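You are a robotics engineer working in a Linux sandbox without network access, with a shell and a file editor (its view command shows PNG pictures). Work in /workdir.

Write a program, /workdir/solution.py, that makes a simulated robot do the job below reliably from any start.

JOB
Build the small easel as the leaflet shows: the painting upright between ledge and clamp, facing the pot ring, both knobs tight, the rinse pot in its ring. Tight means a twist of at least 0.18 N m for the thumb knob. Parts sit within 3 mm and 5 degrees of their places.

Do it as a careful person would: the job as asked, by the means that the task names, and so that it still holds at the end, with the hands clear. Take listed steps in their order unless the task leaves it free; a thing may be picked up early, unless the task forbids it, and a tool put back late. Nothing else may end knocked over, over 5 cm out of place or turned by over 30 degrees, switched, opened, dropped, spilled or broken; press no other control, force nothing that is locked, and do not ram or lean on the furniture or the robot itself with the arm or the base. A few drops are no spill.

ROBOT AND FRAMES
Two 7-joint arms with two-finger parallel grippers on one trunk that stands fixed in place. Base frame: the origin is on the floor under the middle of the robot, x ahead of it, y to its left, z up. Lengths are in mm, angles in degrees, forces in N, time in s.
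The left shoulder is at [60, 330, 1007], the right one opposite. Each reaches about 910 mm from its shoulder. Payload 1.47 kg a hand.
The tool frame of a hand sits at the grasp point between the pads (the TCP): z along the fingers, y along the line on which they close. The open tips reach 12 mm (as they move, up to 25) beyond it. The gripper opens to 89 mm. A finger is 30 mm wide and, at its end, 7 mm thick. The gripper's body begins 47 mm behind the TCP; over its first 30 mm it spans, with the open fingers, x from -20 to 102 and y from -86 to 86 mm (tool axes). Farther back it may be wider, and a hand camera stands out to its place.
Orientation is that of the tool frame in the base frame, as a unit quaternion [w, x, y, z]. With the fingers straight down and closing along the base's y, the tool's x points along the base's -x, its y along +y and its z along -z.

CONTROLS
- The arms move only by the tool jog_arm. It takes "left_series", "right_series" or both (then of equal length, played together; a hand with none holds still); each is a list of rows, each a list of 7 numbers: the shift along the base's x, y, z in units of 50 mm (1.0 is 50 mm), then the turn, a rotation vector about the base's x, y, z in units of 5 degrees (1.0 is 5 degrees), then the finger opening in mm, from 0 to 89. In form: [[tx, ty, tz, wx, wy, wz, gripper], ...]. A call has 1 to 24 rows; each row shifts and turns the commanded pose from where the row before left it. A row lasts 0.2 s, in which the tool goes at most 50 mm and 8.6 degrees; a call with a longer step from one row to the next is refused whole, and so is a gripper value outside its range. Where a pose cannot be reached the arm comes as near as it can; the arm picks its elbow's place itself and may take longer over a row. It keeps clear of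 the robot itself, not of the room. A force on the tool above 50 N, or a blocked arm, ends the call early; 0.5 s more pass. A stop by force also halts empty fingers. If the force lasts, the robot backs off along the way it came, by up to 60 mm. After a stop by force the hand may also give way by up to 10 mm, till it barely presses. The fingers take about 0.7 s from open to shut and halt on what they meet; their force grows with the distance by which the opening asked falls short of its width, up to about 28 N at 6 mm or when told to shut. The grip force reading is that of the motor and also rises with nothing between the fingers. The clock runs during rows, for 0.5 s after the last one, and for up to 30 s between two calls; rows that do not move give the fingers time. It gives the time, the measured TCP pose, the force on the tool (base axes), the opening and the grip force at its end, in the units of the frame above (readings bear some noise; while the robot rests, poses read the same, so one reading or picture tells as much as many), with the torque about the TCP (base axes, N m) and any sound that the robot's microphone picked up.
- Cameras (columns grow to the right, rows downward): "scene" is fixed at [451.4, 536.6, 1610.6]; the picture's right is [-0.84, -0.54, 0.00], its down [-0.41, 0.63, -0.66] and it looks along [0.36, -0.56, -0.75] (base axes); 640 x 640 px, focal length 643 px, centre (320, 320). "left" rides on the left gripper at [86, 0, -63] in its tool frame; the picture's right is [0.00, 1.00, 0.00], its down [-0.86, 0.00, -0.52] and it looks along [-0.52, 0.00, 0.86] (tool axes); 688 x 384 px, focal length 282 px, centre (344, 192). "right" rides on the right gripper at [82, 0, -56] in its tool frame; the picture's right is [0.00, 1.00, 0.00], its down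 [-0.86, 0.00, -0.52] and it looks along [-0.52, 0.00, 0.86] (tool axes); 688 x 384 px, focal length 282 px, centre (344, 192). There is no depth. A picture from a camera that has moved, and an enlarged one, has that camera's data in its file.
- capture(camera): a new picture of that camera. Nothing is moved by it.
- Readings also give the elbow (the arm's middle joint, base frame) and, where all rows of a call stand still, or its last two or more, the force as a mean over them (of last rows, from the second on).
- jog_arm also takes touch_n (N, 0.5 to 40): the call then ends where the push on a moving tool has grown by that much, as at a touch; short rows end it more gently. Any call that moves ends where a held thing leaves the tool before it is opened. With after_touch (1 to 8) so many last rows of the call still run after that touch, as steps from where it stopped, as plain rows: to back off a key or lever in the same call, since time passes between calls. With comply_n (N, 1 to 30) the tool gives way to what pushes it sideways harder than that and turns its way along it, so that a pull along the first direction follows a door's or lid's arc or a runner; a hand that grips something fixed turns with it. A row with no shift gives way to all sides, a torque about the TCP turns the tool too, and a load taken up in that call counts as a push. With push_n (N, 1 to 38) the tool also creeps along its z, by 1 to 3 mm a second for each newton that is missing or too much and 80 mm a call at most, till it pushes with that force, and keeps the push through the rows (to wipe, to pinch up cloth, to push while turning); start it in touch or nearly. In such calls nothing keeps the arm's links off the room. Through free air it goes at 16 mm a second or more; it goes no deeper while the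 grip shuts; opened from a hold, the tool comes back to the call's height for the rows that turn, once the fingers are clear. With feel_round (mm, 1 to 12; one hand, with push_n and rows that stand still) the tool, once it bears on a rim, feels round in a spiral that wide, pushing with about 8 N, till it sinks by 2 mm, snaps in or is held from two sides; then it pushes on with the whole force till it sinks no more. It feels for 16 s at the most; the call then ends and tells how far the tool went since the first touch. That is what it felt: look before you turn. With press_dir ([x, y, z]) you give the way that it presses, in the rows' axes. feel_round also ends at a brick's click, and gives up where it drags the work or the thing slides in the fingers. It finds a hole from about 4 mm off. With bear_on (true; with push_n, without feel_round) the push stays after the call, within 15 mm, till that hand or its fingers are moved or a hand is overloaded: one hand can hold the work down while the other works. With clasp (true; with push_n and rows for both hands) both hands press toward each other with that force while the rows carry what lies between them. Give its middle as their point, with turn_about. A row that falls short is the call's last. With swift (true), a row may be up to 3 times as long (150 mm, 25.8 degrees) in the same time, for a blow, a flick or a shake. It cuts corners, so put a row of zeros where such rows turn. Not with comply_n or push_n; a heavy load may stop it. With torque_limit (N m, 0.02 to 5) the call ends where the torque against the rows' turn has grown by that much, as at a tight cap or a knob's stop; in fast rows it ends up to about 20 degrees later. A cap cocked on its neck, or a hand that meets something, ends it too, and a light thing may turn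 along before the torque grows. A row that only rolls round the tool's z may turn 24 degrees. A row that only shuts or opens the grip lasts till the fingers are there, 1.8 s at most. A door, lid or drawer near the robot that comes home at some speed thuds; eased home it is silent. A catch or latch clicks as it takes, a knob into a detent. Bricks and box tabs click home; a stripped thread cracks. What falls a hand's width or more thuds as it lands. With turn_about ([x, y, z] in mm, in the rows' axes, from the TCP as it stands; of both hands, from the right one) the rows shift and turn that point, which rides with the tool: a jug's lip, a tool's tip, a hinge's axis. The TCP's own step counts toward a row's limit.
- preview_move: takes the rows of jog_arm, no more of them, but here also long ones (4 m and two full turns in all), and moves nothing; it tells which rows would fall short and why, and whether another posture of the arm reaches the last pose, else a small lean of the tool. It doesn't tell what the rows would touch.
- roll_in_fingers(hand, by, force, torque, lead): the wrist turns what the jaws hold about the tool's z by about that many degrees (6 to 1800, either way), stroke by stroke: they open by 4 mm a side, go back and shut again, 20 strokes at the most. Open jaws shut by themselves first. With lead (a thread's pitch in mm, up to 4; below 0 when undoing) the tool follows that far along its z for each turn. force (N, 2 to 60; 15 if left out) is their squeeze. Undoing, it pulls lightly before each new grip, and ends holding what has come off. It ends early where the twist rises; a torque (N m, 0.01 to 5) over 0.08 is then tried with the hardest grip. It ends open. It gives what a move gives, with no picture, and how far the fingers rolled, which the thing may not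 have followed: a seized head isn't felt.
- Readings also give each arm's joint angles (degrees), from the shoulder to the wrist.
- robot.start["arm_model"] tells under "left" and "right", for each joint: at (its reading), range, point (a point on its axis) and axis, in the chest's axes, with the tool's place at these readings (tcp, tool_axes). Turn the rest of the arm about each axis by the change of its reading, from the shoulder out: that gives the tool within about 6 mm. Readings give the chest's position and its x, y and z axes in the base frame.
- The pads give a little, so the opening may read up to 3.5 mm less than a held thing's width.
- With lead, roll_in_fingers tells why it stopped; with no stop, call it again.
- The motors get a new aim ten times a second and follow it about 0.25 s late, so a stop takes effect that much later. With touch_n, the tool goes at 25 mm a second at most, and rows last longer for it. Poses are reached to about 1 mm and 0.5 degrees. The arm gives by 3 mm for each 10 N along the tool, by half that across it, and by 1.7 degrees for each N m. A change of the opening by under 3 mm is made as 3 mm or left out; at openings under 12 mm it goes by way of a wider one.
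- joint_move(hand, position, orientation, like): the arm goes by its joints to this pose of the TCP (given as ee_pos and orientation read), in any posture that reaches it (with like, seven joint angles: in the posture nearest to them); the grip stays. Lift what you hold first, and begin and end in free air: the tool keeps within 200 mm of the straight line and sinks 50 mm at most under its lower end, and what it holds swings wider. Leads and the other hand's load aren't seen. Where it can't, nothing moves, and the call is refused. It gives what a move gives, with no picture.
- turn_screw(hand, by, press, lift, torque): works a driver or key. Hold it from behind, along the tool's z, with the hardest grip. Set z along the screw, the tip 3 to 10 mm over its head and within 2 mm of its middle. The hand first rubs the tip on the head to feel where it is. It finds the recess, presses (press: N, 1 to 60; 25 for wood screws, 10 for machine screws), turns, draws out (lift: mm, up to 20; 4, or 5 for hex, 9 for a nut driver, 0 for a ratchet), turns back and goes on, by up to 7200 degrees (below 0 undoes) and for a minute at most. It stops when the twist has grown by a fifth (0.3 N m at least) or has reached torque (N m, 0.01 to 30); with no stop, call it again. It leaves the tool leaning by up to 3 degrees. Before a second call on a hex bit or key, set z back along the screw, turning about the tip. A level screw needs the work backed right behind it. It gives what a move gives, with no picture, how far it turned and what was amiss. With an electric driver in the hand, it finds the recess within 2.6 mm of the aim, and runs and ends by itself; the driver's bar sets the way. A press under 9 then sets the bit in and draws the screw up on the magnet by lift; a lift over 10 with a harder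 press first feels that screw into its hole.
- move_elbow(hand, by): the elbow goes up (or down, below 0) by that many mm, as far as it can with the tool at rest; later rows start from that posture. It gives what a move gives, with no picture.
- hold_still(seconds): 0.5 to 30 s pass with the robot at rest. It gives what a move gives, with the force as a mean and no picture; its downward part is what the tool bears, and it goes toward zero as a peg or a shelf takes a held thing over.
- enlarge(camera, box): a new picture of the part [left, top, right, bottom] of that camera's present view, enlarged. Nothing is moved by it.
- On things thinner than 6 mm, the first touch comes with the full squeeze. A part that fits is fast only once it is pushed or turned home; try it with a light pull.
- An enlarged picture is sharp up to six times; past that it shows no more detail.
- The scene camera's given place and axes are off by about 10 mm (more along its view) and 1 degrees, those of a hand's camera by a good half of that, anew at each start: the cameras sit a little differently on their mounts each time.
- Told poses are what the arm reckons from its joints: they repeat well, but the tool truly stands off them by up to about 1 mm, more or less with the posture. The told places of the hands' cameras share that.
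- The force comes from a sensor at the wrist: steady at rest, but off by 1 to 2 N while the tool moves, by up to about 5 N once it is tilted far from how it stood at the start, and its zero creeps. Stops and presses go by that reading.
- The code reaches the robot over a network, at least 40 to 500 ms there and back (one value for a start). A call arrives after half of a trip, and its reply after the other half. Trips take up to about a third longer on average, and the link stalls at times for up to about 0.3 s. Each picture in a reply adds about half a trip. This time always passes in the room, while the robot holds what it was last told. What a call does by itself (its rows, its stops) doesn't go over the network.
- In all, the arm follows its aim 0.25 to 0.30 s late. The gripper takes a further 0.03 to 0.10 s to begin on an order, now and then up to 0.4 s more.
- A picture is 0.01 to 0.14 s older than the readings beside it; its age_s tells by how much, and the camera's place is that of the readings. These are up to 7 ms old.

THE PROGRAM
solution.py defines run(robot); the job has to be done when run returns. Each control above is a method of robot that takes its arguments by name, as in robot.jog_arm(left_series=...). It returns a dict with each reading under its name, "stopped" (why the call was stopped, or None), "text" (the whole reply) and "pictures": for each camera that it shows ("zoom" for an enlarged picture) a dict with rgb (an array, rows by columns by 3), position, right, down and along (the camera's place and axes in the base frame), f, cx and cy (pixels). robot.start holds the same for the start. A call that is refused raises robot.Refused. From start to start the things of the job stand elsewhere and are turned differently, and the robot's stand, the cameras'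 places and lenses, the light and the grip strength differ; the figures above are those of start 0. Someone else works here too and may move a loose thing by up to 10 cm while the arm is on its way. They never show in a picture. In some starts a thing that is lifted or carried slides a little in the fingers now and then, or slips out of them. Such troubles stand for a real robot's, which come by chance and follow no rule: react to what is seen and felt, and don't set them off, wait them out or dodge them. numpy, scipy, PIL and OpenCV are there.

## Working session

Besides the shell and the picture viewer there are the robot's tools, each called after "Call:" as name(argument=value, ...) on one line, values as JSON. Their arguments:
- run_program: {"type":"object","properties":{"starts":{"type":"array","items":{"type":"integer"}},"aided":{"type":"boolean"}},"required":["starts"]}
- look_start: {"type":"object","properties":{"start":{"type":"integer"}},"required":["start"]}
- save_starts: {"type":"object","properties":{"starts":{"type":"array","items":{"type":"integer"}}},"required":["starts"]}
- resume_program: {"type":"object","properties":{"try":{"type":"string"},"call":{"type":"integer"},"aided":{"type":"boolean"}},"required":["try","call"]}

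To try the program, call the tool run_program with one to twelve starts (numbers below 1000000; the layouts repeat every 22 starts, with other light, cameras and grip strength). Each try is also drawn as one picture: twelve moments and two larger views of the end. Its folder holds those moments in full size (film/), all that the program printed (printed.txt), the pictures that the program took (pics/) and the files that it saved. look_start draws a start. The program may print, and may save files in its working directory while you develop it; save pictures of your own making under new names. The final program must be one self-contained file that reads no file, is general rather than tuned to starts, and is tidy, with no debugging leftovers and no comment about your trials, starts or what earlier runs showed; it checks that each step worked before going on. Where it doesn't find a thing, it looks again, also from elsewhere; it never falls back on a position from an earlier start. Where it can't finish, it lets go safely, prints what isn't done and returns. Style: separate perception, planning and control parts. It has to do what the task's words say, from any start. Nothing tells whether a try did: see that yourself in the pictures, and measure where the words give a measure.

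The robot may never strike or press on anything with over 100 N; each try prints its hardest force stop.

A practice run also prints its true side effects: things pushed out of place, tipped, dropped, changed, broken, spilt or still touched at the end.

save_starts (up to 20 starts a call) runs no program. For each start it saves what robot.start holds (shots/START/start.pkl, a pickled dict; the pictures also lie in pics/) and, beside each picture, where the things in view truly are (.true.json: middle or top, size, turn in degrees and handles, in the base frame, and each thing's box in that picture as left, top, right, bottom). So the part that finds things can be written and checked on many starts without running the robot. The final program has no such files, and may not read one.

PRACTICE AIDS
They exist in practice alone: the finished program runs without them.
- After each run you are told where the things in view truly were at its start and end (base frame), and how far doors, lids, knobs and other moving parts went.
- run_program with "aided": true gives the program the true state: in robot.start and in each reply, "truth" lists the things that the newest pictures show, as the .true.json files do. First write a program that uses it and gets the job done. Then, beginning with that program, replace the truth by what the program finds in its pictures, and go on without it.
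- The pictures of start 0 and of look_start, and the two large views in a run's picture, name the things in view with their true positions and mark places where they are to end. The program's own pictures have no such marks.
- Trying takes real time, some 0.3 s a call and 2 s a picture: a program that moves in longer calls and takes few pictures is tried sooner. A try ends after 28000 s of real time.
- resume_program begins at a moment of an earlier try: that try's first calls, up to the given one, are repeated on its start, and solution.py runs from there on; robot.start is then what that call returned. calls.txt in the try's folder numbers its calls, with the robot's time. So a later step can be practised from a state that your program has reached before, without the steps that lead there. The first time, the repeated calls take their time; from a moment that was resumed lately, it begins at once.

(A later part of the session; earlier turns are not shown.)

```bash
cd /workdir; grep -E "^(#|!!|END|  REF)" /workdir/runs/019_start12/log.txt | cut -c1-230
```

```text
# start [606.0, -90.0, 769.0] 25.0 clamp 19 [  0.9  -4.  173.9] [948.0, 984.0] nting 80 [ -1.6 -16.6 105.7] [835.0, 966.0]  rail 11 [  0.5   5.1 212.1] [992.0, 1011.0]
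#  reached 0.3600114165717976 [ 0.3 -1.9 -0.7]
# square0 [606.0, -90.0, 769.0] 25.0 clamp 19 [  0.9  -4.  173.9] [949.0, 984.0] nting 80 [ -1.2 -15.7 105.9] [835.0, 966.0]  rail 11 [ -0.4   5.7 211.2] [992.0, 1011.0]
#  reached 1.6460752882037144 [ 0.4 -2.  -0.7]
# square1 [606.0, -90.0, 769.0] 25.0 clamp 13 [  1.3  -3.1 174.1] [951.0, 982.0] nting 79 [ -1.2 -13.5 106.3] [835.0, 966.0]  rail 11 [ -0.4   5.7 211.2] [992.0, 1011.0]
# waited [606.0, -90.0, 769.0] 25.0 clamp 13 [  1.3  -3.1 174.1] [951.0, 982.0] nting 79 [ -1.2 -13.5 106.3] [835.0, 966.0]  rail 11 [ -0.4   5.7 211.2] [992.0, 1011.0]
#  reached 1.9602110047652959 [0.2 0.5 1.1]
# rock0 [606.0, -90.0, 769.0] 25.0 clamp 13 [  1.3  -3.1 174.1] [951.0, 982.0] nting 79 [ -1.6 -14.4 106.1] [835.0, 966.0]  rail 11 [  0.    4.2 212. ] [992.0, 1011.0]
#  reached 0.9112034046078662 [ 0.3 -2.3 -0.5]
# square0 [606.0, -90.0, 769.0] 25.0 clamp 13 [  1.3  -3.1 174.1] [951.0, 982.0] nting 79 [ -1.2 -13.5 106.3] [835.0, 966.0]  rail 11 [ -0.4   5.7 211.2] [992.0, 1011.0]
#  reached 1.341035646581424 [ 0.4 -1.5 -0.5]
# square1 [606.0, -90.0, 769.0] 25.0 clamp 13 [  1.3  -3.1 174.1] [951.0, 982.0] nting 79 [ -1.6 -14.4 106.1] [835.0, 966.0]  rail 11 [ -0.4   5.7 211.2] [992.0, 1011.0]
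# waited [606.0, -90.0, 769.0] 25.0 clamp 13 [  1.3  -3.1 174.1] [951.0, 982.0] nting 79 [ -1.6 -14.4 106.1] [835.0, 966.0]  rail 11 [ -0.4   5.7 211.2] [992.0, 1011.0]
#  reached 3.5868113539402735 [0.  0.8 0.9]
# rock0 [606.0, -90.0, 769.0] 25.0 clamp 13 [  1.3  -3.1 174.1] [951.0, 982.0] nting 79 [ -1.6 -14.4 106.1] [835.0, 966.0]  rail 11 [  0.    4.2 212. ] [992.0, 1011.0]
#  reached 1.0902365848029207 [ 0.3 -2.  -0.6]
# square0 [606.0, -90.0, 769.0] 25.0 clamp 14 [  1.3  -3.1 174.1] [950.0, 982.0] nting 79 [ -1.6 -14.4 106.1] [835.0, 966.0]  rail 11 [  0.5   5.1 212.1] [992.0, 1011.0]
#  reached 1.057886799208402 [-0.1 -1.2  0.8]
# square1 [606.0, -90.0, 769.0] 25.0 clamp 14 [  1.3  -3.1 174.1] [951.0, 982.0] nting 79 [ -1.6 -14.4 106.1] [835.0, 966.0]  rail 11 [  0.5   5.1 212.1] [992.0, 1011.0]
# waited [606.0, -90.0, 769.0] 25.0 clamp 14 [  1.3  -3.1 174.1] [951.0, 982.0] nting 79 [ -1.6 -14.4 106.1] [835.0, 966.0]  rail 11 [  0.5   5.1 212.1] [992.0, 1011.0]
#  reached 5.414278214884385 [-0.3  1.1  0.9]
# rock0 [606.0, -90.0, 769.0] 25.0 clamp 14 [  0.9  -4.  173.9] [951.0, 982.0] nting 79 [ -1.6 -14.4 106.1] [835.0, 966.0]  rail 11 [  0.    4.2 212. ] [992.0, 1011.0]
#  reached 1.3730668333146447 [ 0.3 -2.6 -0.5]
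# square0 [606.0, -90.0, 769.0] 25.0 clamp 13 [  1.3  -3.1 174.1] [951.0, 982.0] nting 79 [ -1.6 -14.4 106.1] [835.0, 966.0]  rail 11 [  0.5   5.1 212.1] [992.0, 1011.0]
#  reached 1.5013825455285625 [-0.1 -0.7 -0.3]
# square1 [606.0, -90.0, 769.0] 25.0 clamp 13 [  1.3  -3.1 174.1] [951.0, 982.0] nting 79 [ -1.2 -13.5 106.3] [835.0, 966.0]  rail 11 [ -0.4   5.7 211.2] [992.0, 1011.0]
# waited [606.0, -90.0, 769.0] 25.0 clamp 13 [  1.3  -3.1 174.1] [951.0, 982.0] nting 79 [ -1.2 -13.5 106.3] [835.0, 966.0]  rail 11 [ -0.4   5.7 211.2] [992.0, 1011.0]
#  reached 5.314437782642161 [0.  1.  1.1]
# rock0 [606.0, -90.0, 769.0] 25.0 clamp 13 [  1.3  -3.1 174.1] [951.0, 982.0] nting 79 [ -1.6 -14.4 106.1] [835.0, 966.0]  rail 11 [  0.    4.2 212. ] [992.0, 1011.0]
END t=1139 cpu 5 mem 158
```

```bash
cd /workdir/dev; wc -l src/*.py; cat src/00_head.py src/10_parts.py src/20_robot.py src/25_world.py
```

```text
   166 src/00_head.py
   288 src/10_parts.py
   159 src/20_robot.py
    56 src/25_world.py
   223 src/30_perception.py
   221 src/32_search.py
   342 src/40_planning.py
   183 src/45_ways.py
   125 src/50_control.py
   278 src/60_eyes.py
   309 src/70_job.py
  2350 total
"""Builds the small easel: masts, spacers, ledge, painting, clamp, head rail, knobs, rinse pot.

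Sections: geometry and part models, robot model, perception, planning, control, the job.
Lengths are in mm, angles in degrees, and a pose is a 4 x 4 matrix in the robot's base frame.
"""
import itertools
from collections import namedtuple

import cv2
import numpy as np
from scipy.sparse.csgraph import dijkstra
from scipy.spatial.transform import Rotation


class Trouble(Exception):
    """A step did not go as planned; it may be tried again."""


# ======================================================================================
# Geometry
# ======================================================================================
X, Y, Z = np.eye(3)
norm = np.linalg.norm


def unit(v):
    v = np.asarray(v, float)
    return v / np.maximum(norm(v, axis=-1, keepdims=True), 1e-12)


def pose(p=(0, 0, 0), R=np.eye(3)):
    T = np.eye(4)
    T[:3, :3], T[:3, 3] = R, p
    return T


def shift(x=0., y=0., z=0.):
    return pose((x, y, z))


def twist(v):
    """Pose from a shift and a rotation vector."""
    return pose(v[:3], Rotation.from_rotvec(np.radians(v[3:6])).as_matrix())


def turn(axis, angle):
    return twist(np.r_[0, 0, 0, unit(axis) * angle])


def inv(T):
    return pose(-T[:3, :3].T @ T[:3, 3], T[:3, :3].T)


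def apply(T, points):
    return np.asarray(points, float) @ T[:3, :3].T + T[:3, 3]


def frame(p, y, z):
    """Pose at p with the given z axis and its y axis as near to y as can be."""
    z = unit(z)
    x = unit(np.cross(y, z))
    return pose(p, np.array([x, np.cross(z, x), z]).T)


def step_between(A, B):
    """Shift and rotation vector, in base axes, that lead from pose A to pose B."""
    spin = Rotation.from_matrix(B[:3, :3] @ A[:3, :3].T).as_rotvec()
    return np.r_[B[:3, 3] - A[:3, 3], np.degrees(spin)]


def apart(A, B):
    """Distance and angle between two poses."""
    d = step_between(A, B)
    return norm(d[:3]), norm(d[3:])


def blend(A, B, t):
    d = step_between(A, B) * t
    return pose(A[:3, 3] + d[:3], twist(d)[:3, :3] @ A[:3, :3])


def heading(angle):
    return np.array([np.cos(np.radians(angle)), np.sin(np.radians(angle)), 0.])


def yaw_of(v):
    return np.degrees(np.arctan2(v[1], v[0]))


def box(lo, hi, T=np.eye(4)):
    """A box as its middle pose and half sizes."""
    lo, hi = np.asarray(lo, float), np.asarray(hi, float)
    return T @ pose((lo + hi) / 2), np.abs(hi - lo) / 2


def box_distances(points, boxes):
    """Signed distances of points (..., 3) from each of the boxes: (..., boxes)."""
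    R = np.concatenate([T[:3, :3] for T, _ in boxes], axis=1)
    offset = np.concatenate([T[:3, 3] @ T[:3, :3] for T, _ in boxes])
    d = np.abs(points @ R - offset) - np.concatenate([half for _, half in boxes])
    a, b, c = d[..., 0::3], d[..., 1::3], d[..., 2::3]
    outside = np.sqrt(np.maximum(a, 0) ** 2 + np.maximum(b, 0) ** 2 + np.maximum(c, 0) ** 2)
    return outside + np.minimum(np.maximum(np.maximum(a, b), c), 0)


def hidden(points, eye, boxes, balls=()):
    """Which of the points (n, 3) have a box or a ball between themselves and the eye."""
    rays = eye - points
    covered = np.zeros(len(points), bool)
    if len(boxes):
        R = np.concatenate([T[:3, :3] for T, _ in boxes], axis=1)
        start = points @ R - np.concatenate([T[:3, 3] @ T[:3, :3] for T, _ in boxes])
        half, pace = np.concatenate([half for _, half in boxes]) - .4, rays @ R + 1e-9
        ends = np.array([(-half - start) / pace, (half - start) / pace])
        ends = ends.reshape(2, len(points), len(boxes), 3)
        enters, leaves = ends.min(0).max(-1), ends.max(0).min(-1)
        covered |= (np.maximum(enters, 0) < np.minimum(leaves, 1)).any(1)
    if len(balls):
        to_ball, away = balls[:, :3] - eye, -unit(rays)
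        along = away @ to_ball.T
        covered |= (((to_ball ** 2).sum(1) - along ** 2 < balls[:, 3] ** 2) & (along > 0)
                    & (along < norm(rays, axis=1)[:, None])).any(1)
    return covered


def fill_with_balls(boxes, largest=14.):
    """Balls (x, y, z, radius) that roughly fill the boxes."""
    balls = []
    for T, half in boxes:
        r = np.clip(half.min(), 4., largest)
        spans = [np.linspace(-max(h - r, 0), max(h - r, 0), int(np.ceil(max(h - r, 0) / r)) + 1)
                 for h in half]
        centres = apply(T, list(itertools.product(*spans)))
        balls.append(np.c_[centres, np.full(len(centres), r)])
    return np.concatenate(balls)


def carried(T, balls):
    """Balls moved by one pose or by a stack of poses."""
    centres = balls[:, :3] @ np.swapaxes(T[..., :3, :3], -1, -2) + T[..., None, :3, 3]
    return np.concatenate([centres, np.broadcast_to(balls[:, 3:], centres.shape[:-1] + (1,))], -1)


def moved(T, v):
    """Poses (..., 4, 4) shifted by vectors (..., 3) in base axes."""
    T = T + np.zeros(np.shape(v)[:-1] + (4, 4))
    T[..., :3, 3] += v
    return T


def clearance(balls, boxes):
    """The least gap between balls (..., n, 4) and the boxes."""
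    centres = balls[..., :3].reshape(-1, 3)
    lo, hi = centres.min(0), centres.max(0)
    near = [(T, half) for T, half in boxes
            if norm(np.clip(T[:3, 3], lo, hi) - T[:3, 3]) < norm(half) + 150] or boxes[:1]
    return (box_distances(balls[..., :3], near).min(-1) - balls[..., 3]).min(-1)


def gap_between(balls, others):
    """The least gap between balls (..., n, 4) and other balls (m, 4)."""
    a, b = balls[..., :3], others[:, :3]
    square = (a * a).sum(-1)[..., None] - 2 * a @ b.T + (b * b).sum(-1)
    return (np.sqrt(np.maximum(square, 0)) - balls[..., 3:] - others[:, 3]).min((-1, -2))


# ======================================================================================
# Part models
# ======================================================================================
TABLE_Z = 740.
MAST_X = 55.            # the masts stand this far to either side of the easel's middle
MAST_WOOD, MAST_TIP = 239., 261.                # from a mast's foot to its shoulder and stud's tip
HEIGHTS = dict(spacer=34., ledge=60., painting=74., clamp=198., rail=239., knob=253.)   # likewise
MAST_FRAME = shift(0, 23, 54) @ turn(X, -10)    # top of the socket block; z along the masts
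MAST_PLAY = .9          # a mast sags back by this angle in its socket
RING = shift(70, -56, 16)                       # floor of the pot ring
RING_GRIPS = [(axis, 57, [apply(RING, (0, 0, 8))]) for axis in (X, Y)]
PLATE, STAND_FOOT = 16., 8.                     # heights above the table
LEAFLET_LEAN = 30.
# Lit faces against the table's colour: mean and spread of log brightness, red/green, blue/green.
PAINTS = dict(table=((-.03, 0, 0), (.22, .07, .11)), light=((.25, -.03, .04), (.13, .06, .09)),
              dark=((-.75, .27, -.2), (.33, .1, .17)), black=((-1.2, .06, .12), (.5, .11, .12)),
              green=((-.6, -.9, .17), (.3, .28, .12)), white=((.3, -.17, .25), (.33, .08, .12)),
              red=((-1.2, 1.5, -.3), (.7, .6, .5)), linen=((-.4, -.08, .15), (.5, .1, .14)),
              brass=((0, -.05, -.4), (.5, .12, .7)))
UPRIGHT_PAINTS = ("red", "linen")       # the painting's front and back; they are seen in the shade


class Shape:
    """A rigid part in its own frame: boxes that bound it, and samples of its edges and faces.

    An edge sample is a row of: point, tangent, the normals of the two faces that meet there, and
    for the outline of a drum its signed radius. A face sample is: point, normal, paint.
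    """

    def __init__(self):
        self.boxes = []         # bound the part
        self.solids = []        # lie within it, and so hide its own edges
        self.edges = np.zeros((0, 13))
        self.skin = np.zeros((0, 7))
        self.grips = []         # closing axis, width, points that the pads may be set on
        self.same = [np.eye(4)]     # turns that leave the part as it is

    def add_edge(self, a, b, n1, n2, spacing=6., radius=0.):
        a, b = np.asarray(a, float), np.asarray(b, float)
        n = int(np.clip(norm(b - a) / spacing, 2, 24))
        points = a + np.outer((np.arange(n) + 1) / (n + 1), b - a)
        rest = np.tile(np.r_[unit(b - a), unit(n1), unit(n2), radius], (n, 1))
        self.edges = np.vstack([self.edges, np.c_[points, rest]])

    def add_skin(self, points, normal, paint):
        rows = [np.r_[point, normal, list(PAINTS).index(paint)] for point in points]
        self.skin = np.vstack([self.skin, rows])

    def add_box(self, lo, hi, paint, T=np.eye(4), spacing=6., skip=lambda middle: False):
        self.boxes.append(box(lo, hi, T))
        self.solids.append(self.boxes[-1])
        ends = np.array([lo, hi], float)
        for k, i, j in ((0, 1, 2), (1, 2, 0), (2, 0, 1)):
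            for si, sj in itertools.product((0, 1), repeat=2):
                a = ends.copy()
                a[:, i], a[:, j] = ends[si, i], ends[sj, j]
                if not skip(a.mean(0)):
                    self.add_edge(*apply(T, a), T[:3, i] * (2 * si - 1), T[:3, j] * (2 * sj - 1),
                                  spacing)
        counts = np.round((ends[1] - ends[0]) / (5 * spacing)).astype(int)
        for k, side in itertools.product(range(3), (0, 1)):
            spans = [np.linspace(a, b, 2 * n + 1)[1::2] for a, b, n in zip(*ends, counts)]
            spans[k] = [ends[side, k]]
            if paint and all(len(span) for span in spans):
                self.add_skin(apply(T, list(itertools.product(*spans))), T[:3, k] * (2 * side - 1),
                              paint)

    def add_rectangle(self, middle, width, depth, up=1, T=np.eye(4), spacing=3.5):
        """The rim of a hole, or a label, in a face that looks up or down."""
        corners = apply(T, np.add(middle, np.array(
            [[-1, -1, 0], [1, -1, 0], [1, 1, 0], [-1, 1, 0]]) * [width / 2, depth / 2, 0]))
        for k in range(4):
            self.add_edge(corners[k - 1], corners[k], T[:3, 2] * up, T[:3, 2] * up, spacing)

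    def add_circle(self, middle, radius, up=1, outer=False, n=24):
        for angle in np.arange(n) * 360 / n:
            d = heading(angle)
            row = np.r_[middle + radius * d, np.cross(Z, d), Z * up, d if outer else Z * up, 0]
            self.edges = np.vstack([self.edges, row])

    def add_drum(self, radius, bottom, top, paint, rims=(-1, 1), spacing=3.):
        self.boxes.append(box((-radius, -radius, bottom), (radius, radius, top)))
        self.solids.append(box(*np.array([[-1, -1, 0], [1, 1, 0]]) * radius * .7
                               + [Z * bottom, Z * top]))
        for side in (-1, 1):
            self.add_edge(Z * bottom, Z * top, 0 * Z, 0 * Z, spacing, side * radius)
            if side in rims:
                self.add_circle(Z * (top if side > 0 else bottom), radius, side, True,
                                int(np.clip(2 * radius, 8, 32)))
        for d in [heading(angle) for angle in range(0, 360, 45)] if paint else []:
            self.add_skin([radius * d + Z * (bottom + top) / 2], d, paint)

    def finish(self, *turns):
        """Completes the shape; the turns are the ways it lies on a table, the usual one first."""
        corners = np.concatenate([apply(T, half * list(itertools.product((-1, 1), repeat=3)))
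                                  for T, half in self.boxes])
        self.middle = (corners.min(0) + corners.max(0)) / 2
        self.radius = norm(corners - self.middle, axis=1).max()
        self.rests = []
        for T in (turns or (np.eye(4),)):
            middle = apply(T, self.middle)
            self.rests.append(shift(-middle[0], -middle[1], -apply(T, corners)[:, 2].min()) @ T)
        self.balls = fill_with_balls(self.boxes)
        return self

    def rest_like(self, T):
        """The number of the way of lying that is nearest to the pose T."""
        return int(np.argmax([max((T @ S)[2, :3] @ rest[2, :3] for S in self.same)
                              for rest in self.rests]))


def flat(T):
    """The pose on the table that is nearest to T."""
    return shift(*T[:2, 3], TABLE_Z) @ turn(Z, yaw_of(T[:, 0]))


def spins(n):
    return [turn(Z, 360 * k / n) for k in range(n)]


def base_shape():
    s = Shape()
    s.add_box((-119.6, -92.1, 0), (119.6, 92.1, 15), None, spacing=10, skip=lambda m: m[2] < 10)
    s.add_box((-85, -20, -33), (85, 20, 0), "light", MAST_FRAME, skip=lambda m: m[2] < -30)
    for side in (-1, 1):
        s.add_rectangle((side * MAST_X, 0, 0), 16.5, 16.5, T=MAST_FRAME)
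    s.add_rectangle((-50, -56, 16.3), 90.5, 30.5, spacing=6)
    for radius in (25.6, 29):
        s.add_circle(apply(RING, (0, 0, 12)), radius)
    s.boxes.append(box((-29, -29, 0), (29, 29, 12), RING))
    s.add_skin([(x, y, 16) for x in (-107, -55, 15, 108) for y in (-82, -22, 80)], Z, "dark")
    s.add_skin([(x, -47, 16) for x in (-80, -60, -40, -20)], Z, "white")
    s.grips = [(MAST_FRAME[:3, 1], 40, [apply(MAST_FRAME, (x, 0, -12)) for x in (0, -25, 25)])]
    return s.finish()


def mast_shape():
    s = Shape()
    s.add_box((-8, -8, 6), (8, 8, MAST_WOOD - 6), "light", spacing=5,
              skip=lambda m: abs(m[2] - MAST_WOOD / 2) > 9)
    for T in spins(4):
        side, beside = T[:3, 0], T[:3, 1]
        for z, up in ((0, -1), (MAST_WOOD, 1)):
            end, slope = 6 * side + z * Z, side + Z * up / 3
            s.add_edge(end - 6 * beside, end + 6 * beside, Z * up, slope, spacing=2)
            s.add_edge(end + 6 * beside, end + 2 * side + 8 * beside - 6 * up * Z,
                       slope, beside + Z * up / 3)
    s.solids.append(box((-6, -6, 0), (6, 6, MAST_WOOD)))
    s.boxes = [box((-8, -8, 0), (8, 8, MAST_WOOD))]
    s.add_drum(2.9, MAST_WOOD, MAST_TIP, None, rims=(1,), spacing=1.5)
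    s.grips = [(axis, 16, [Z * z for z in (130, 110, 90, 150)]) for axis in (X, Y)]
    s.same = spins(4)
    return s.finish(turn(Y, 90))


def spacer_shape():
    s = Shape()
    s.add_box((-13.9, -13.9, 0), (13.9, 13.9, 26), "black", spacing=3)
    s.add_rectangle((0, 0, 26), 17.6, 17.6)
    s.add_rectangle((0, 0, 0), 17.6, 17.6, -1)
    s.grips = [(axis, 28, [Z * 13]) for axis in (X, Y)]
    s.same = spins(4) + [T @ shift(z=26) @ turn(X, 180) for T in spins(4)]
    return s.finish(np.eye(4), turn(X, 90))


def ledge_shape():
    s = Shape()
    s.add_box((-110, -34, 0), (110, 18, 14), "light", skip=lambda m: m[1] < -33 and m[2] > 13)
    s.add_box((-110, -34, 14), (110, -29.5, 21), None, skip=lambda m: m[2] < 15)
    for side, (z, up) in itertools.product((-1, 1), ((0, -1), (14, 1))):
        s.add_rectangle((side * MAST_X, 0, z), 18, 18, up, spacing=2.5)
    s.grips = [(Y, 52, [np.array([x, -8, 7]) for x in (0, -40, 40, -80, 80, -92, 92)])]
    return s.finish(np.eye(4), turn(X, 180), turn(X, 90), turn(X, -90))


def clamp_shape():
< truncated lines 355-360 >
... (side * 80, 13.8, 6), X * side, -Z)
    for y, side in ((-28.7, 1), (13.8, -1)):
        s.add_edge((-80, y, 0), (80, y, 0), Y * side, -Z)
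    s.solids = [box((-80, -32.7, 6), (80, 17.8, 20)), box((-80, -32.7, 0), (80, -28.7, 6)),
                box((-80, 13.8, 0), (80, 17.8, 6))]
    s.grips = [(Y, 51, [np.array([x, -7.5, 12]) for x in (0, -20, 20)])]
    return s.finish(np.eye(4), turn(X, 180), turn(X, 90), turn(X, -90))


def rail_shape():
    s = Shape()
    s.add_box((-80, -13, 0), (80, 13, 14), "dark", spacing=5)
    for side, (z, up) in itertools.product((-1, 1), ((0, -1), (14, 1))):
        s.add_circle(np.array([side * MAST_X, 0, z]), 5, up, n=10)
    points = [np.array([x, 0, 7]) for x in (0, -20, 20)]
    s.grips = [(Y, 26, points), (Z, 14, points)]
    s.same = spins(2) + [T @ shift(z=14) @ turn(X, 180) for T in spins(2)]
    return s.finish(np.eye(4), turn(X, 90))


def painting_shape(thickness=17.):
    s, half = Shape(), thickness / 2
    s.add_box((-90, -half, 0), (90, half, 130), None)
    s.add_skin([(x, 0, 130) for x in range(-80, 81, 20)], Z, "white")
    for side in (-1, 1):
        s.add_skin([(side * 90, 0, z) for z in (30, 70, 110)], X * side, "white")
    for side, paint in ((-1, "red"), (1, "linen")):
        s.add_skin([(x, side * half, z) for x in range(-45, 46, 18) for z in (114, 124)], Y * side, paint)
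    s.grips = [(Y, 17, [np.array([x, 0, 118]) for x in (0, -25, 25, -50, 50, -72, 72)])]
    return s.finish(np.eye(4), turn(X, -90), turn(X, 90))


def stand_shape():
    s = Shape()
    s.add_box((-60, -35, 0), (60, 35, 8), "dark")
    for side in (-1, 1):
        s.add_box((-60, min(side * 9.5, side * 21), 8), (60, max(side * 9.5, side * 21), 40), "dark",
                  skip=lambda m: m[2] < 9)
    s.same = spins(2)
    return s.finish()


def knob_shape():
    s = Shape()
    s.add_drum(14.4, 5, 18, "black")
    s.add_drum(9, 0, 5, None, rims=(-1,))
    s.add_circle(0 * Z, 3, -1, n=6)
    round_about = np.array([heading(angle) for angle in range(0, 360, 45)])
    s.add_skin(np.vstack([10 * round_about, 5 * round_about[::2]]) + Z * 18, Z, "black")
    s.add_skin(12 * round_about + Z * 5, -Z, "black")
    s.add_skin(6 * round_about[::2], -Z, "brass")
    s.grips = [(heading(a), 29, [Z * 12]) for a in np.arange(0, 180, 22.5)]
    s.same = spins(16)
    return s.finish(np.eye(4), turn(X, 180), turn(X, 90))


def pot_shape():
    s = Shape()
    s.add_drum(23.5, 2, 50, "white", spacing=5)
    s.boxes = [box((-23.5, -23.5, 0), (23.5, 23.5, 50))]
    s.add_circle(Z * 50, 20.5)
    round_about = np.array([heading(angle) for angle in range(0, 360, 30)])
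    s.add_skin(np.vstack([22 * round_about, 15 * round_about[::2]]) + Z * 50, Z, "white")
    s.add_skin(15 * round_about, -Z, "white")
    s.grips = [(heading(a), 47, [Z * 36]) for a in np.arange(0, 180, 22.5)]
    s.same = spins(16)
    return s.finish(np.eye(4), turn(X, 180), turn(X, 90))


def leaflet_shape():
    s = Shape()
    board = turn(X, -LEAFLET_LEAN)
    s.add_box((-210, 0, 0), (210, 2, 302), None, board, spacing=15, skip=lambda m: m[1] > .5)
    s.add_skin(apply(board, [(x, 0, z) for x in range(-180, 181, 45) for z in (30, 130, 230, 280)]),
               -board[:3, 1], "white")
    s.boxes.append(box((-210, 0, 70), (210, 40, 302), board))
    return s.finish()


SHAPES = dict(base=base_shape(), mast=mast_shape(), spacer=spacer_shape(), ledge=ledge_shape(),
              painting=painting_shape(), stand=stand_shape(), clamp=clamp_shape(),
              rail=rail_shape(), knob=knob_shape(), pot=pot_shape(), leaflet=leaflet_shape())
SQUEEZED_PAINTING = painting_shape(11.)     # the canvas gives in the grip
KIT = (["clamp", "ledge", "painting"], ["mast", "mast", "rail", "pot"],
       ["spacer", "spacer", "knob", "knob"])    # from the easiest to find to the hardest


class Thing:
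    """One part and where it is believed to be."""

    def __init__(self, kind, T):
        self.kind, self.shape, self.T = kind, SHAPES[kind], T
        self.place = None       # the number of its seat, once it is mounted

    @property
    def mounted(self):
        return self.place is not None

    @property
    def middle(self):
        return apply(self.T, self.shape.middle)

    def boxes(self, T=None):
        T = self.T if T is None else T
        return [(T @ B, half) for B, half in self.shape.boxes]


# ======================================================================================
# Robot model: kinematics and the room that an arm takes up
# ======================================================================================
HANDS = ("left", "right")
OTHER = dict(left="right", right="left")
JOINT_LOW = np.array([-175, -116, -175, -3, -175, -95, -175.])
JOINT_HIGH = np.array([175, 118, 175, 181, 175, 178, 175.])
EASY_LOW = np.array([-100, -60, -90, 40, -150, -70, -150.])      # postures that are preferred
EASY_HIGH = np.array([100, 85, 90, 145, 150, 105, 150.])
LINKS = np.array([[0, 0, 0], [0, 0, 293], [52.5, 0, 0], [-77.5, 0, 342.5], [0, 0, 0],
                  [-76, 0, 97], [0, 0, 149.8]])
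LINK_BALLS = np.array([     # joint, place in its frame, radius; the links bow to one side
    [1, 0, 0, 0, 70], [1, 0, 30, 100, 70], [1, 0, 0, 215, 68], [3, 0, -15, 0, 66], [3, 0, 75, 0, 54],
    [3, -25, 85, 55, 42], [3, -55, 65, 115, 42], [3, -77, -5, 105, 52], [3, -77, 10, 160, 52],
    [4, 0, 0, -135, 52], [4, 0, 50, -90, 38], [4, 0, 70, -45, 34], [4, 0, 50, 0, 50],
    [5, 0, -22, 0, 54], [5, -60, 0, 0, 52]])
TOOL_AXES = np.diag([-1., -1, 1])
FULL_GAP = 89.


def about(axis, radians):
    """Rotation matrices about the y (1) or z (2) axis."""
    i, j = (axis + 1) % 3, (axis + 2) % 3
    R = np.zeros(np.shape(radians) + (3, 3))
    R[..., i, i] = R[..., j, j] = np.cos(radians)
    R[..., j, i] = np.sin(radians)
    R[..., i, j] = -R[..., j, i]
    R[..., axis, axis] = 1
    return R


def finger_tip(gap):
    """How far the finger tips reach beyond the TCP at this opening."""
    return np.sqrt(55. ** 2 - (gap / 2 - 9) ** 2) - 30


def finger_boxes(gap):
    tip, y = finger_tip(gap), gap / 2
    return [box((-x, side * y0, z0), (x, side * y1, z1)) for side in (-1, 1)
            for x, y0, y1, z0, z1 in ((16, y, y + 7, tip - 42, tip),
                                      (10, y + 7, y + 14, tip - 42, tip - 9),
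                                      (16, y + 2, y + 24, -55, tip - 40),
                                      (8, y + 20, max(y + 44, 60), -85, tip - 50))]


class Arm:
    """One arm with its hand and camera: its model and its last known state."""

    def __init__(self, name, model, chest, lens):
        self.name = name
        self.shoulder = np.add(chest, model["point"][0])
        self.sense = np.sign(model["axis"][0][2])    # the arms are mirror images
        self.told_lens = lens       # camera pose in the tool frame, as told
        self.lens_error = np.eye(4)
        self.q = self.T = self.force = None
        self.gap = FULL_GAP
        self.held = self.in_hand = self.held_gap = None     # a thing, its pose in the tool frame

    @property
    def lens(self):
        return self.told_lens @ self.lens_error

    def lost_hold(self):
        """Whether the fingers have shut past the width of what they held."""
        return self.held is not None and self.gap < self.held_gap - 4

    def forward(self, q):
        """Tool poses, and the joints' points and frames, for joint angles (..., 7)."""
        q = np.radians(q)
        R, p = np.eye(3), np.broadcast_to(self.shoulder, q.shape[:-1] + (3,))
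        points, frames = [], []
        for j in range(7):
            R = R @ (about(1, q[..., j]) if j % 2 else about(2, self.sense * q[..., j]))
            points.append(p)
            frames.append(R)
            p = p + R @ LINKS[j]
        T = np.zeros(q.shape[:-1] + (4, 4))
        T[..., :3, :3], T[..., :3, 3], T[..., 3, 3] = R @ TOOL_AXES, p, 1
        return T, np.stack(points, -2), np.stack(frames, -3)

    def inverse(self, T):
        """Postures that reach the tool pose T, one set for each angle of the last joint."""
        q7 = np.radians(np.arange(-170, 171, 2.5))
        R6 = T[:3, :3] @ TOOL_AXES @ about(2, -self.sense * q7)
        reach = T[:3, 3] - R6 @ (LINKS[5] + LINKS[6]) - self.shoulder
        upper, fore = LINKS[1] + LINKS[2], LINKS[3]
        bend = ((reach ** 2).sum(1) - upper @ upper - fore @ fore) / (2 * norm(upper) * norm(fore))
        ok = np.abs(bend) < 1
        q7, R6, reach = q7[ok], R6[ok], reach[ok]
        q4 = np.arccos(bend[ok]) + np.arctan2(upper[0], upper[2]) - np.arctan2(fore[0], fore[2])
        in6 = np.einsum("nij,ni->nj", R6, reach)
        lean = (about(1, -q4) @ upper + fore)[:, 2] / np.hypot(in6[:, 0], in6[:, 2])
        found = []
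        for wrist, shoulder in itertools.product((1, -1), repeat=2):
            q6 = np.arctan2(-in6[:, 0], in6[:, 2]) + wrist * np.arccos(np.clip(lean, -1, 1))
            R5 = R6 @ about(1, -q6)
            in5 = np.einsum("nij,ni->nj", R5, reach)
            q5 = np.arctan2(in5[:, 1], -in5[:, 0])
            R3 = R5 @ about(2, -q5) @ about(1, -q4)
            q1 = np.arctan2(shoulder * R3[:, 1, 2], shoulder * R3[:, 0, 2])
            q2 = shoulder * np.arccos(np.clip(R3[:, 2, 2], -1, 1))
            q3 = np.arctan2(shoulder * R3[:, 2, 1], -shoulder * R3[:, 2, 0])
            s = self.sense
            q = np.degrees(np.stack([s * q1, q2, s * q3, q4, s * q5, q6, q7], 1))
            q[:, 5] = (q[:, 5] + 180) % 360 - 180
            found.append(q[(np.abs(lean) <= 1) & ((q > JOINT_LOW) & (q < JOINT_HIGH)).all(1)])
        return np.concatenate(found)

    def follow(self, q, goal, rounds=4):
        """Moves postures (n, 7) by the least change to a nearby pose; also tells which arrive."""
        for k in range(rounds + 1):
            T, points, frames = self.forward(q)
            D = goal[:3, :3] @ T[:, :3, :3].transpose(0, 2, 1)
            spin = (D - D.transpose(0, 2, 1))[:, (2, 0, 1), (1, 2, 0)] / 2
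            error = np.c_[(goal[:3, 3] - T[:, :3, 3]) / 300, spin]
            if k == rounds:
                return q, norm(error, axis=1) < .004
            axes = np.stack([frames[:, j, :, 1] if j % 2 else self.sense * frames[:, j, :, 2]
                             for j in range(7)], 1)
            J = np.concatenate([np.cross(axes, T[:, None, :3, 3] - points) / 300, axes], 2)
            gain = np.linalg.solve(J.transpose(0, 2, 1) @ J + 1e-3 * np.eye(6), error[..., None])
            q = q + np.degrees(J @ gain)[..., 0]

    def hand_balls(self, gap):
        """Balls (x, y, z, radius) that cover the hand, in the tool frame."""
        tip, y = finger_tip(gap), gap / 2
        balls = []
        for s in (-1, 1):
            balls += [(x, s * (y + 3.5), tip - z, 3.5)
                      for x in (-12.5, -4, 4, 12.5) for z in (3.5, 12, 22, 34)]
            balls += [(x, s * (y + 8), tip - z, 6) for x in (-5, 5) for z in (15, 26)]
            balls += [(0, s * (y + 14), tip - 46, 16), (0, s * (y + 28), tip - 62, 14),
                      (0, s * max(y + 30, 46), -68, 13), (0, s * 26, -70, 25),
                      (0, s * 20, -98, 31), (0, s * 12, -130, 39), (0, s * 12, -168, 42)]
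            balls += [(13 * s, v, -57, 10) for v in (-40, -20, 0, 20, 40)]
            balls += [(-42, 7 * s, z, 14) for z in (-94, -112)]
        camera = apply(self.lens, (0, 0, -20))
        balls += [(*camera, 22), (0, 0, -205, 46), (0, 0, -240, 52)]
        balls += [(*(camera + t * (np.array([35, 0, -125]) - camera)), 9) for t in (.4, .6, .8)]
        return np.array(balls, float)

    def link_balls(self, q):
        """Balls (..., n, 4) that cover the arm from the shoulder to the wrist."""
        _, points, frames = self.forward(q)
        joint, offset = LINK_BALLS[:, 0].astype(int), LINK_BALLS[:, 1:4] * [1, -self.sense, 1]
        centres = points[..., joint, :] + (frames[..., joint, :, :] @ offset[..., None])[..., 0]
        radii = np.broadcast_to(LINK_BALLS[:, 4:], centres.shape[:-1] + (1,))
        return np.concatenate([centres, radii], -1)

    def load_balls(self):
        """The hand and what it holds, in the tool frame."""
        hand = self.hand_balls(self.gap)
        return np.vstack([hand, carried(self.in_hand, self.held.shape.balls)]) if self.held else hand

    def balls(self):
        """The arm, its hand and what it holds, where they now are."""
        return np.vstack([self.link_balls(self.q), carried(self.T, self.load_balls())])


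class World:
    """What the program believes about the arms, the table and the things on it."""

    def __init__(self, arms):
        self.arms = arms
        self.things = []
        self.table_edge = 480.
        self.unseen = [box((470, -700, TABLE_Z), (1500, 600, TABLE_Z + 150)),
                       box((790, -700, TABLE_Z), (1500, 600, TABLE_Z + 300))]
        self.lens_errors = {camera: np.eye(4) for camera in HANDS + ("scene",)}
        self.table_colours = {}

    def all(self, kind):
        return [thing for thing in self.things if thing.kind == kind]

    def one(self, kind):
        return self.all(kind)[0]

    def seated(self, kind, number):
        return next((thing for thing in self.all(kind) if thing.place == number), None)

    def standing(self, without=()):
        """The things that no hand holds."""
        held = [arm.held for arm in self.arms.values()]
        return [thing for thing in self.things if thing not in held and thing not in without]

    def missing(self):
        """The kinds of the kit's parts that are not found, in the kit's groups."""
        groups = [[kind for k, kind in enumerate(kinds) if kinds[:k + 1].count(kind) > len(self.all(kind))]
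                  for kinds in KIT]
        return [kinds for kinds in groups if kinds]

    def boxes(self, without=()):
        """Boxes round all that a hand has to keep off."""
        table = box((self.table_edge - 15, -1000, TABLE_Z - 300), (1500, 1000, TABLE_Z))
        trunk = box((-250, -420, 0), (150, 420, 980))
        bounds = [box((-250, -1000, 0), (1500, -670, 2000)), box((400, 650, 0), (1500, 1000, 1100))]
        things = [b for thing in self.standing(without) for b in thing.boxes()]
        return [table, trunk] + bounds + self.unseen + things

    def solids(self, without=()):
        """Boxes that can hide a thing from a camera."""
        return [(thing.T @ B, half) for thing in self.things if thing not in without
                for B, half in thing.shape.solids]

    def robot_screens(self, camera):
        """Boxes and balls for the parts of the robot that can block a camera's view."""
        boxes, balls = [], []
        for arm in self.arms.values():
            boxes += [(arm.T @ B, half + 1) for B, half in finger_boxes(arm.gap)]
            body = arm.hand_balls(arm.gap)
            body = body[(body[:, 2] < -50) & ((body[:, 0] < 30) | (arm.name != camera))]
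            balls += [carried(arm.T, body), arm.link_balls(arm.q) + [0, 0, 0, 12]]
        return boxes, np.vstack(balls)
```

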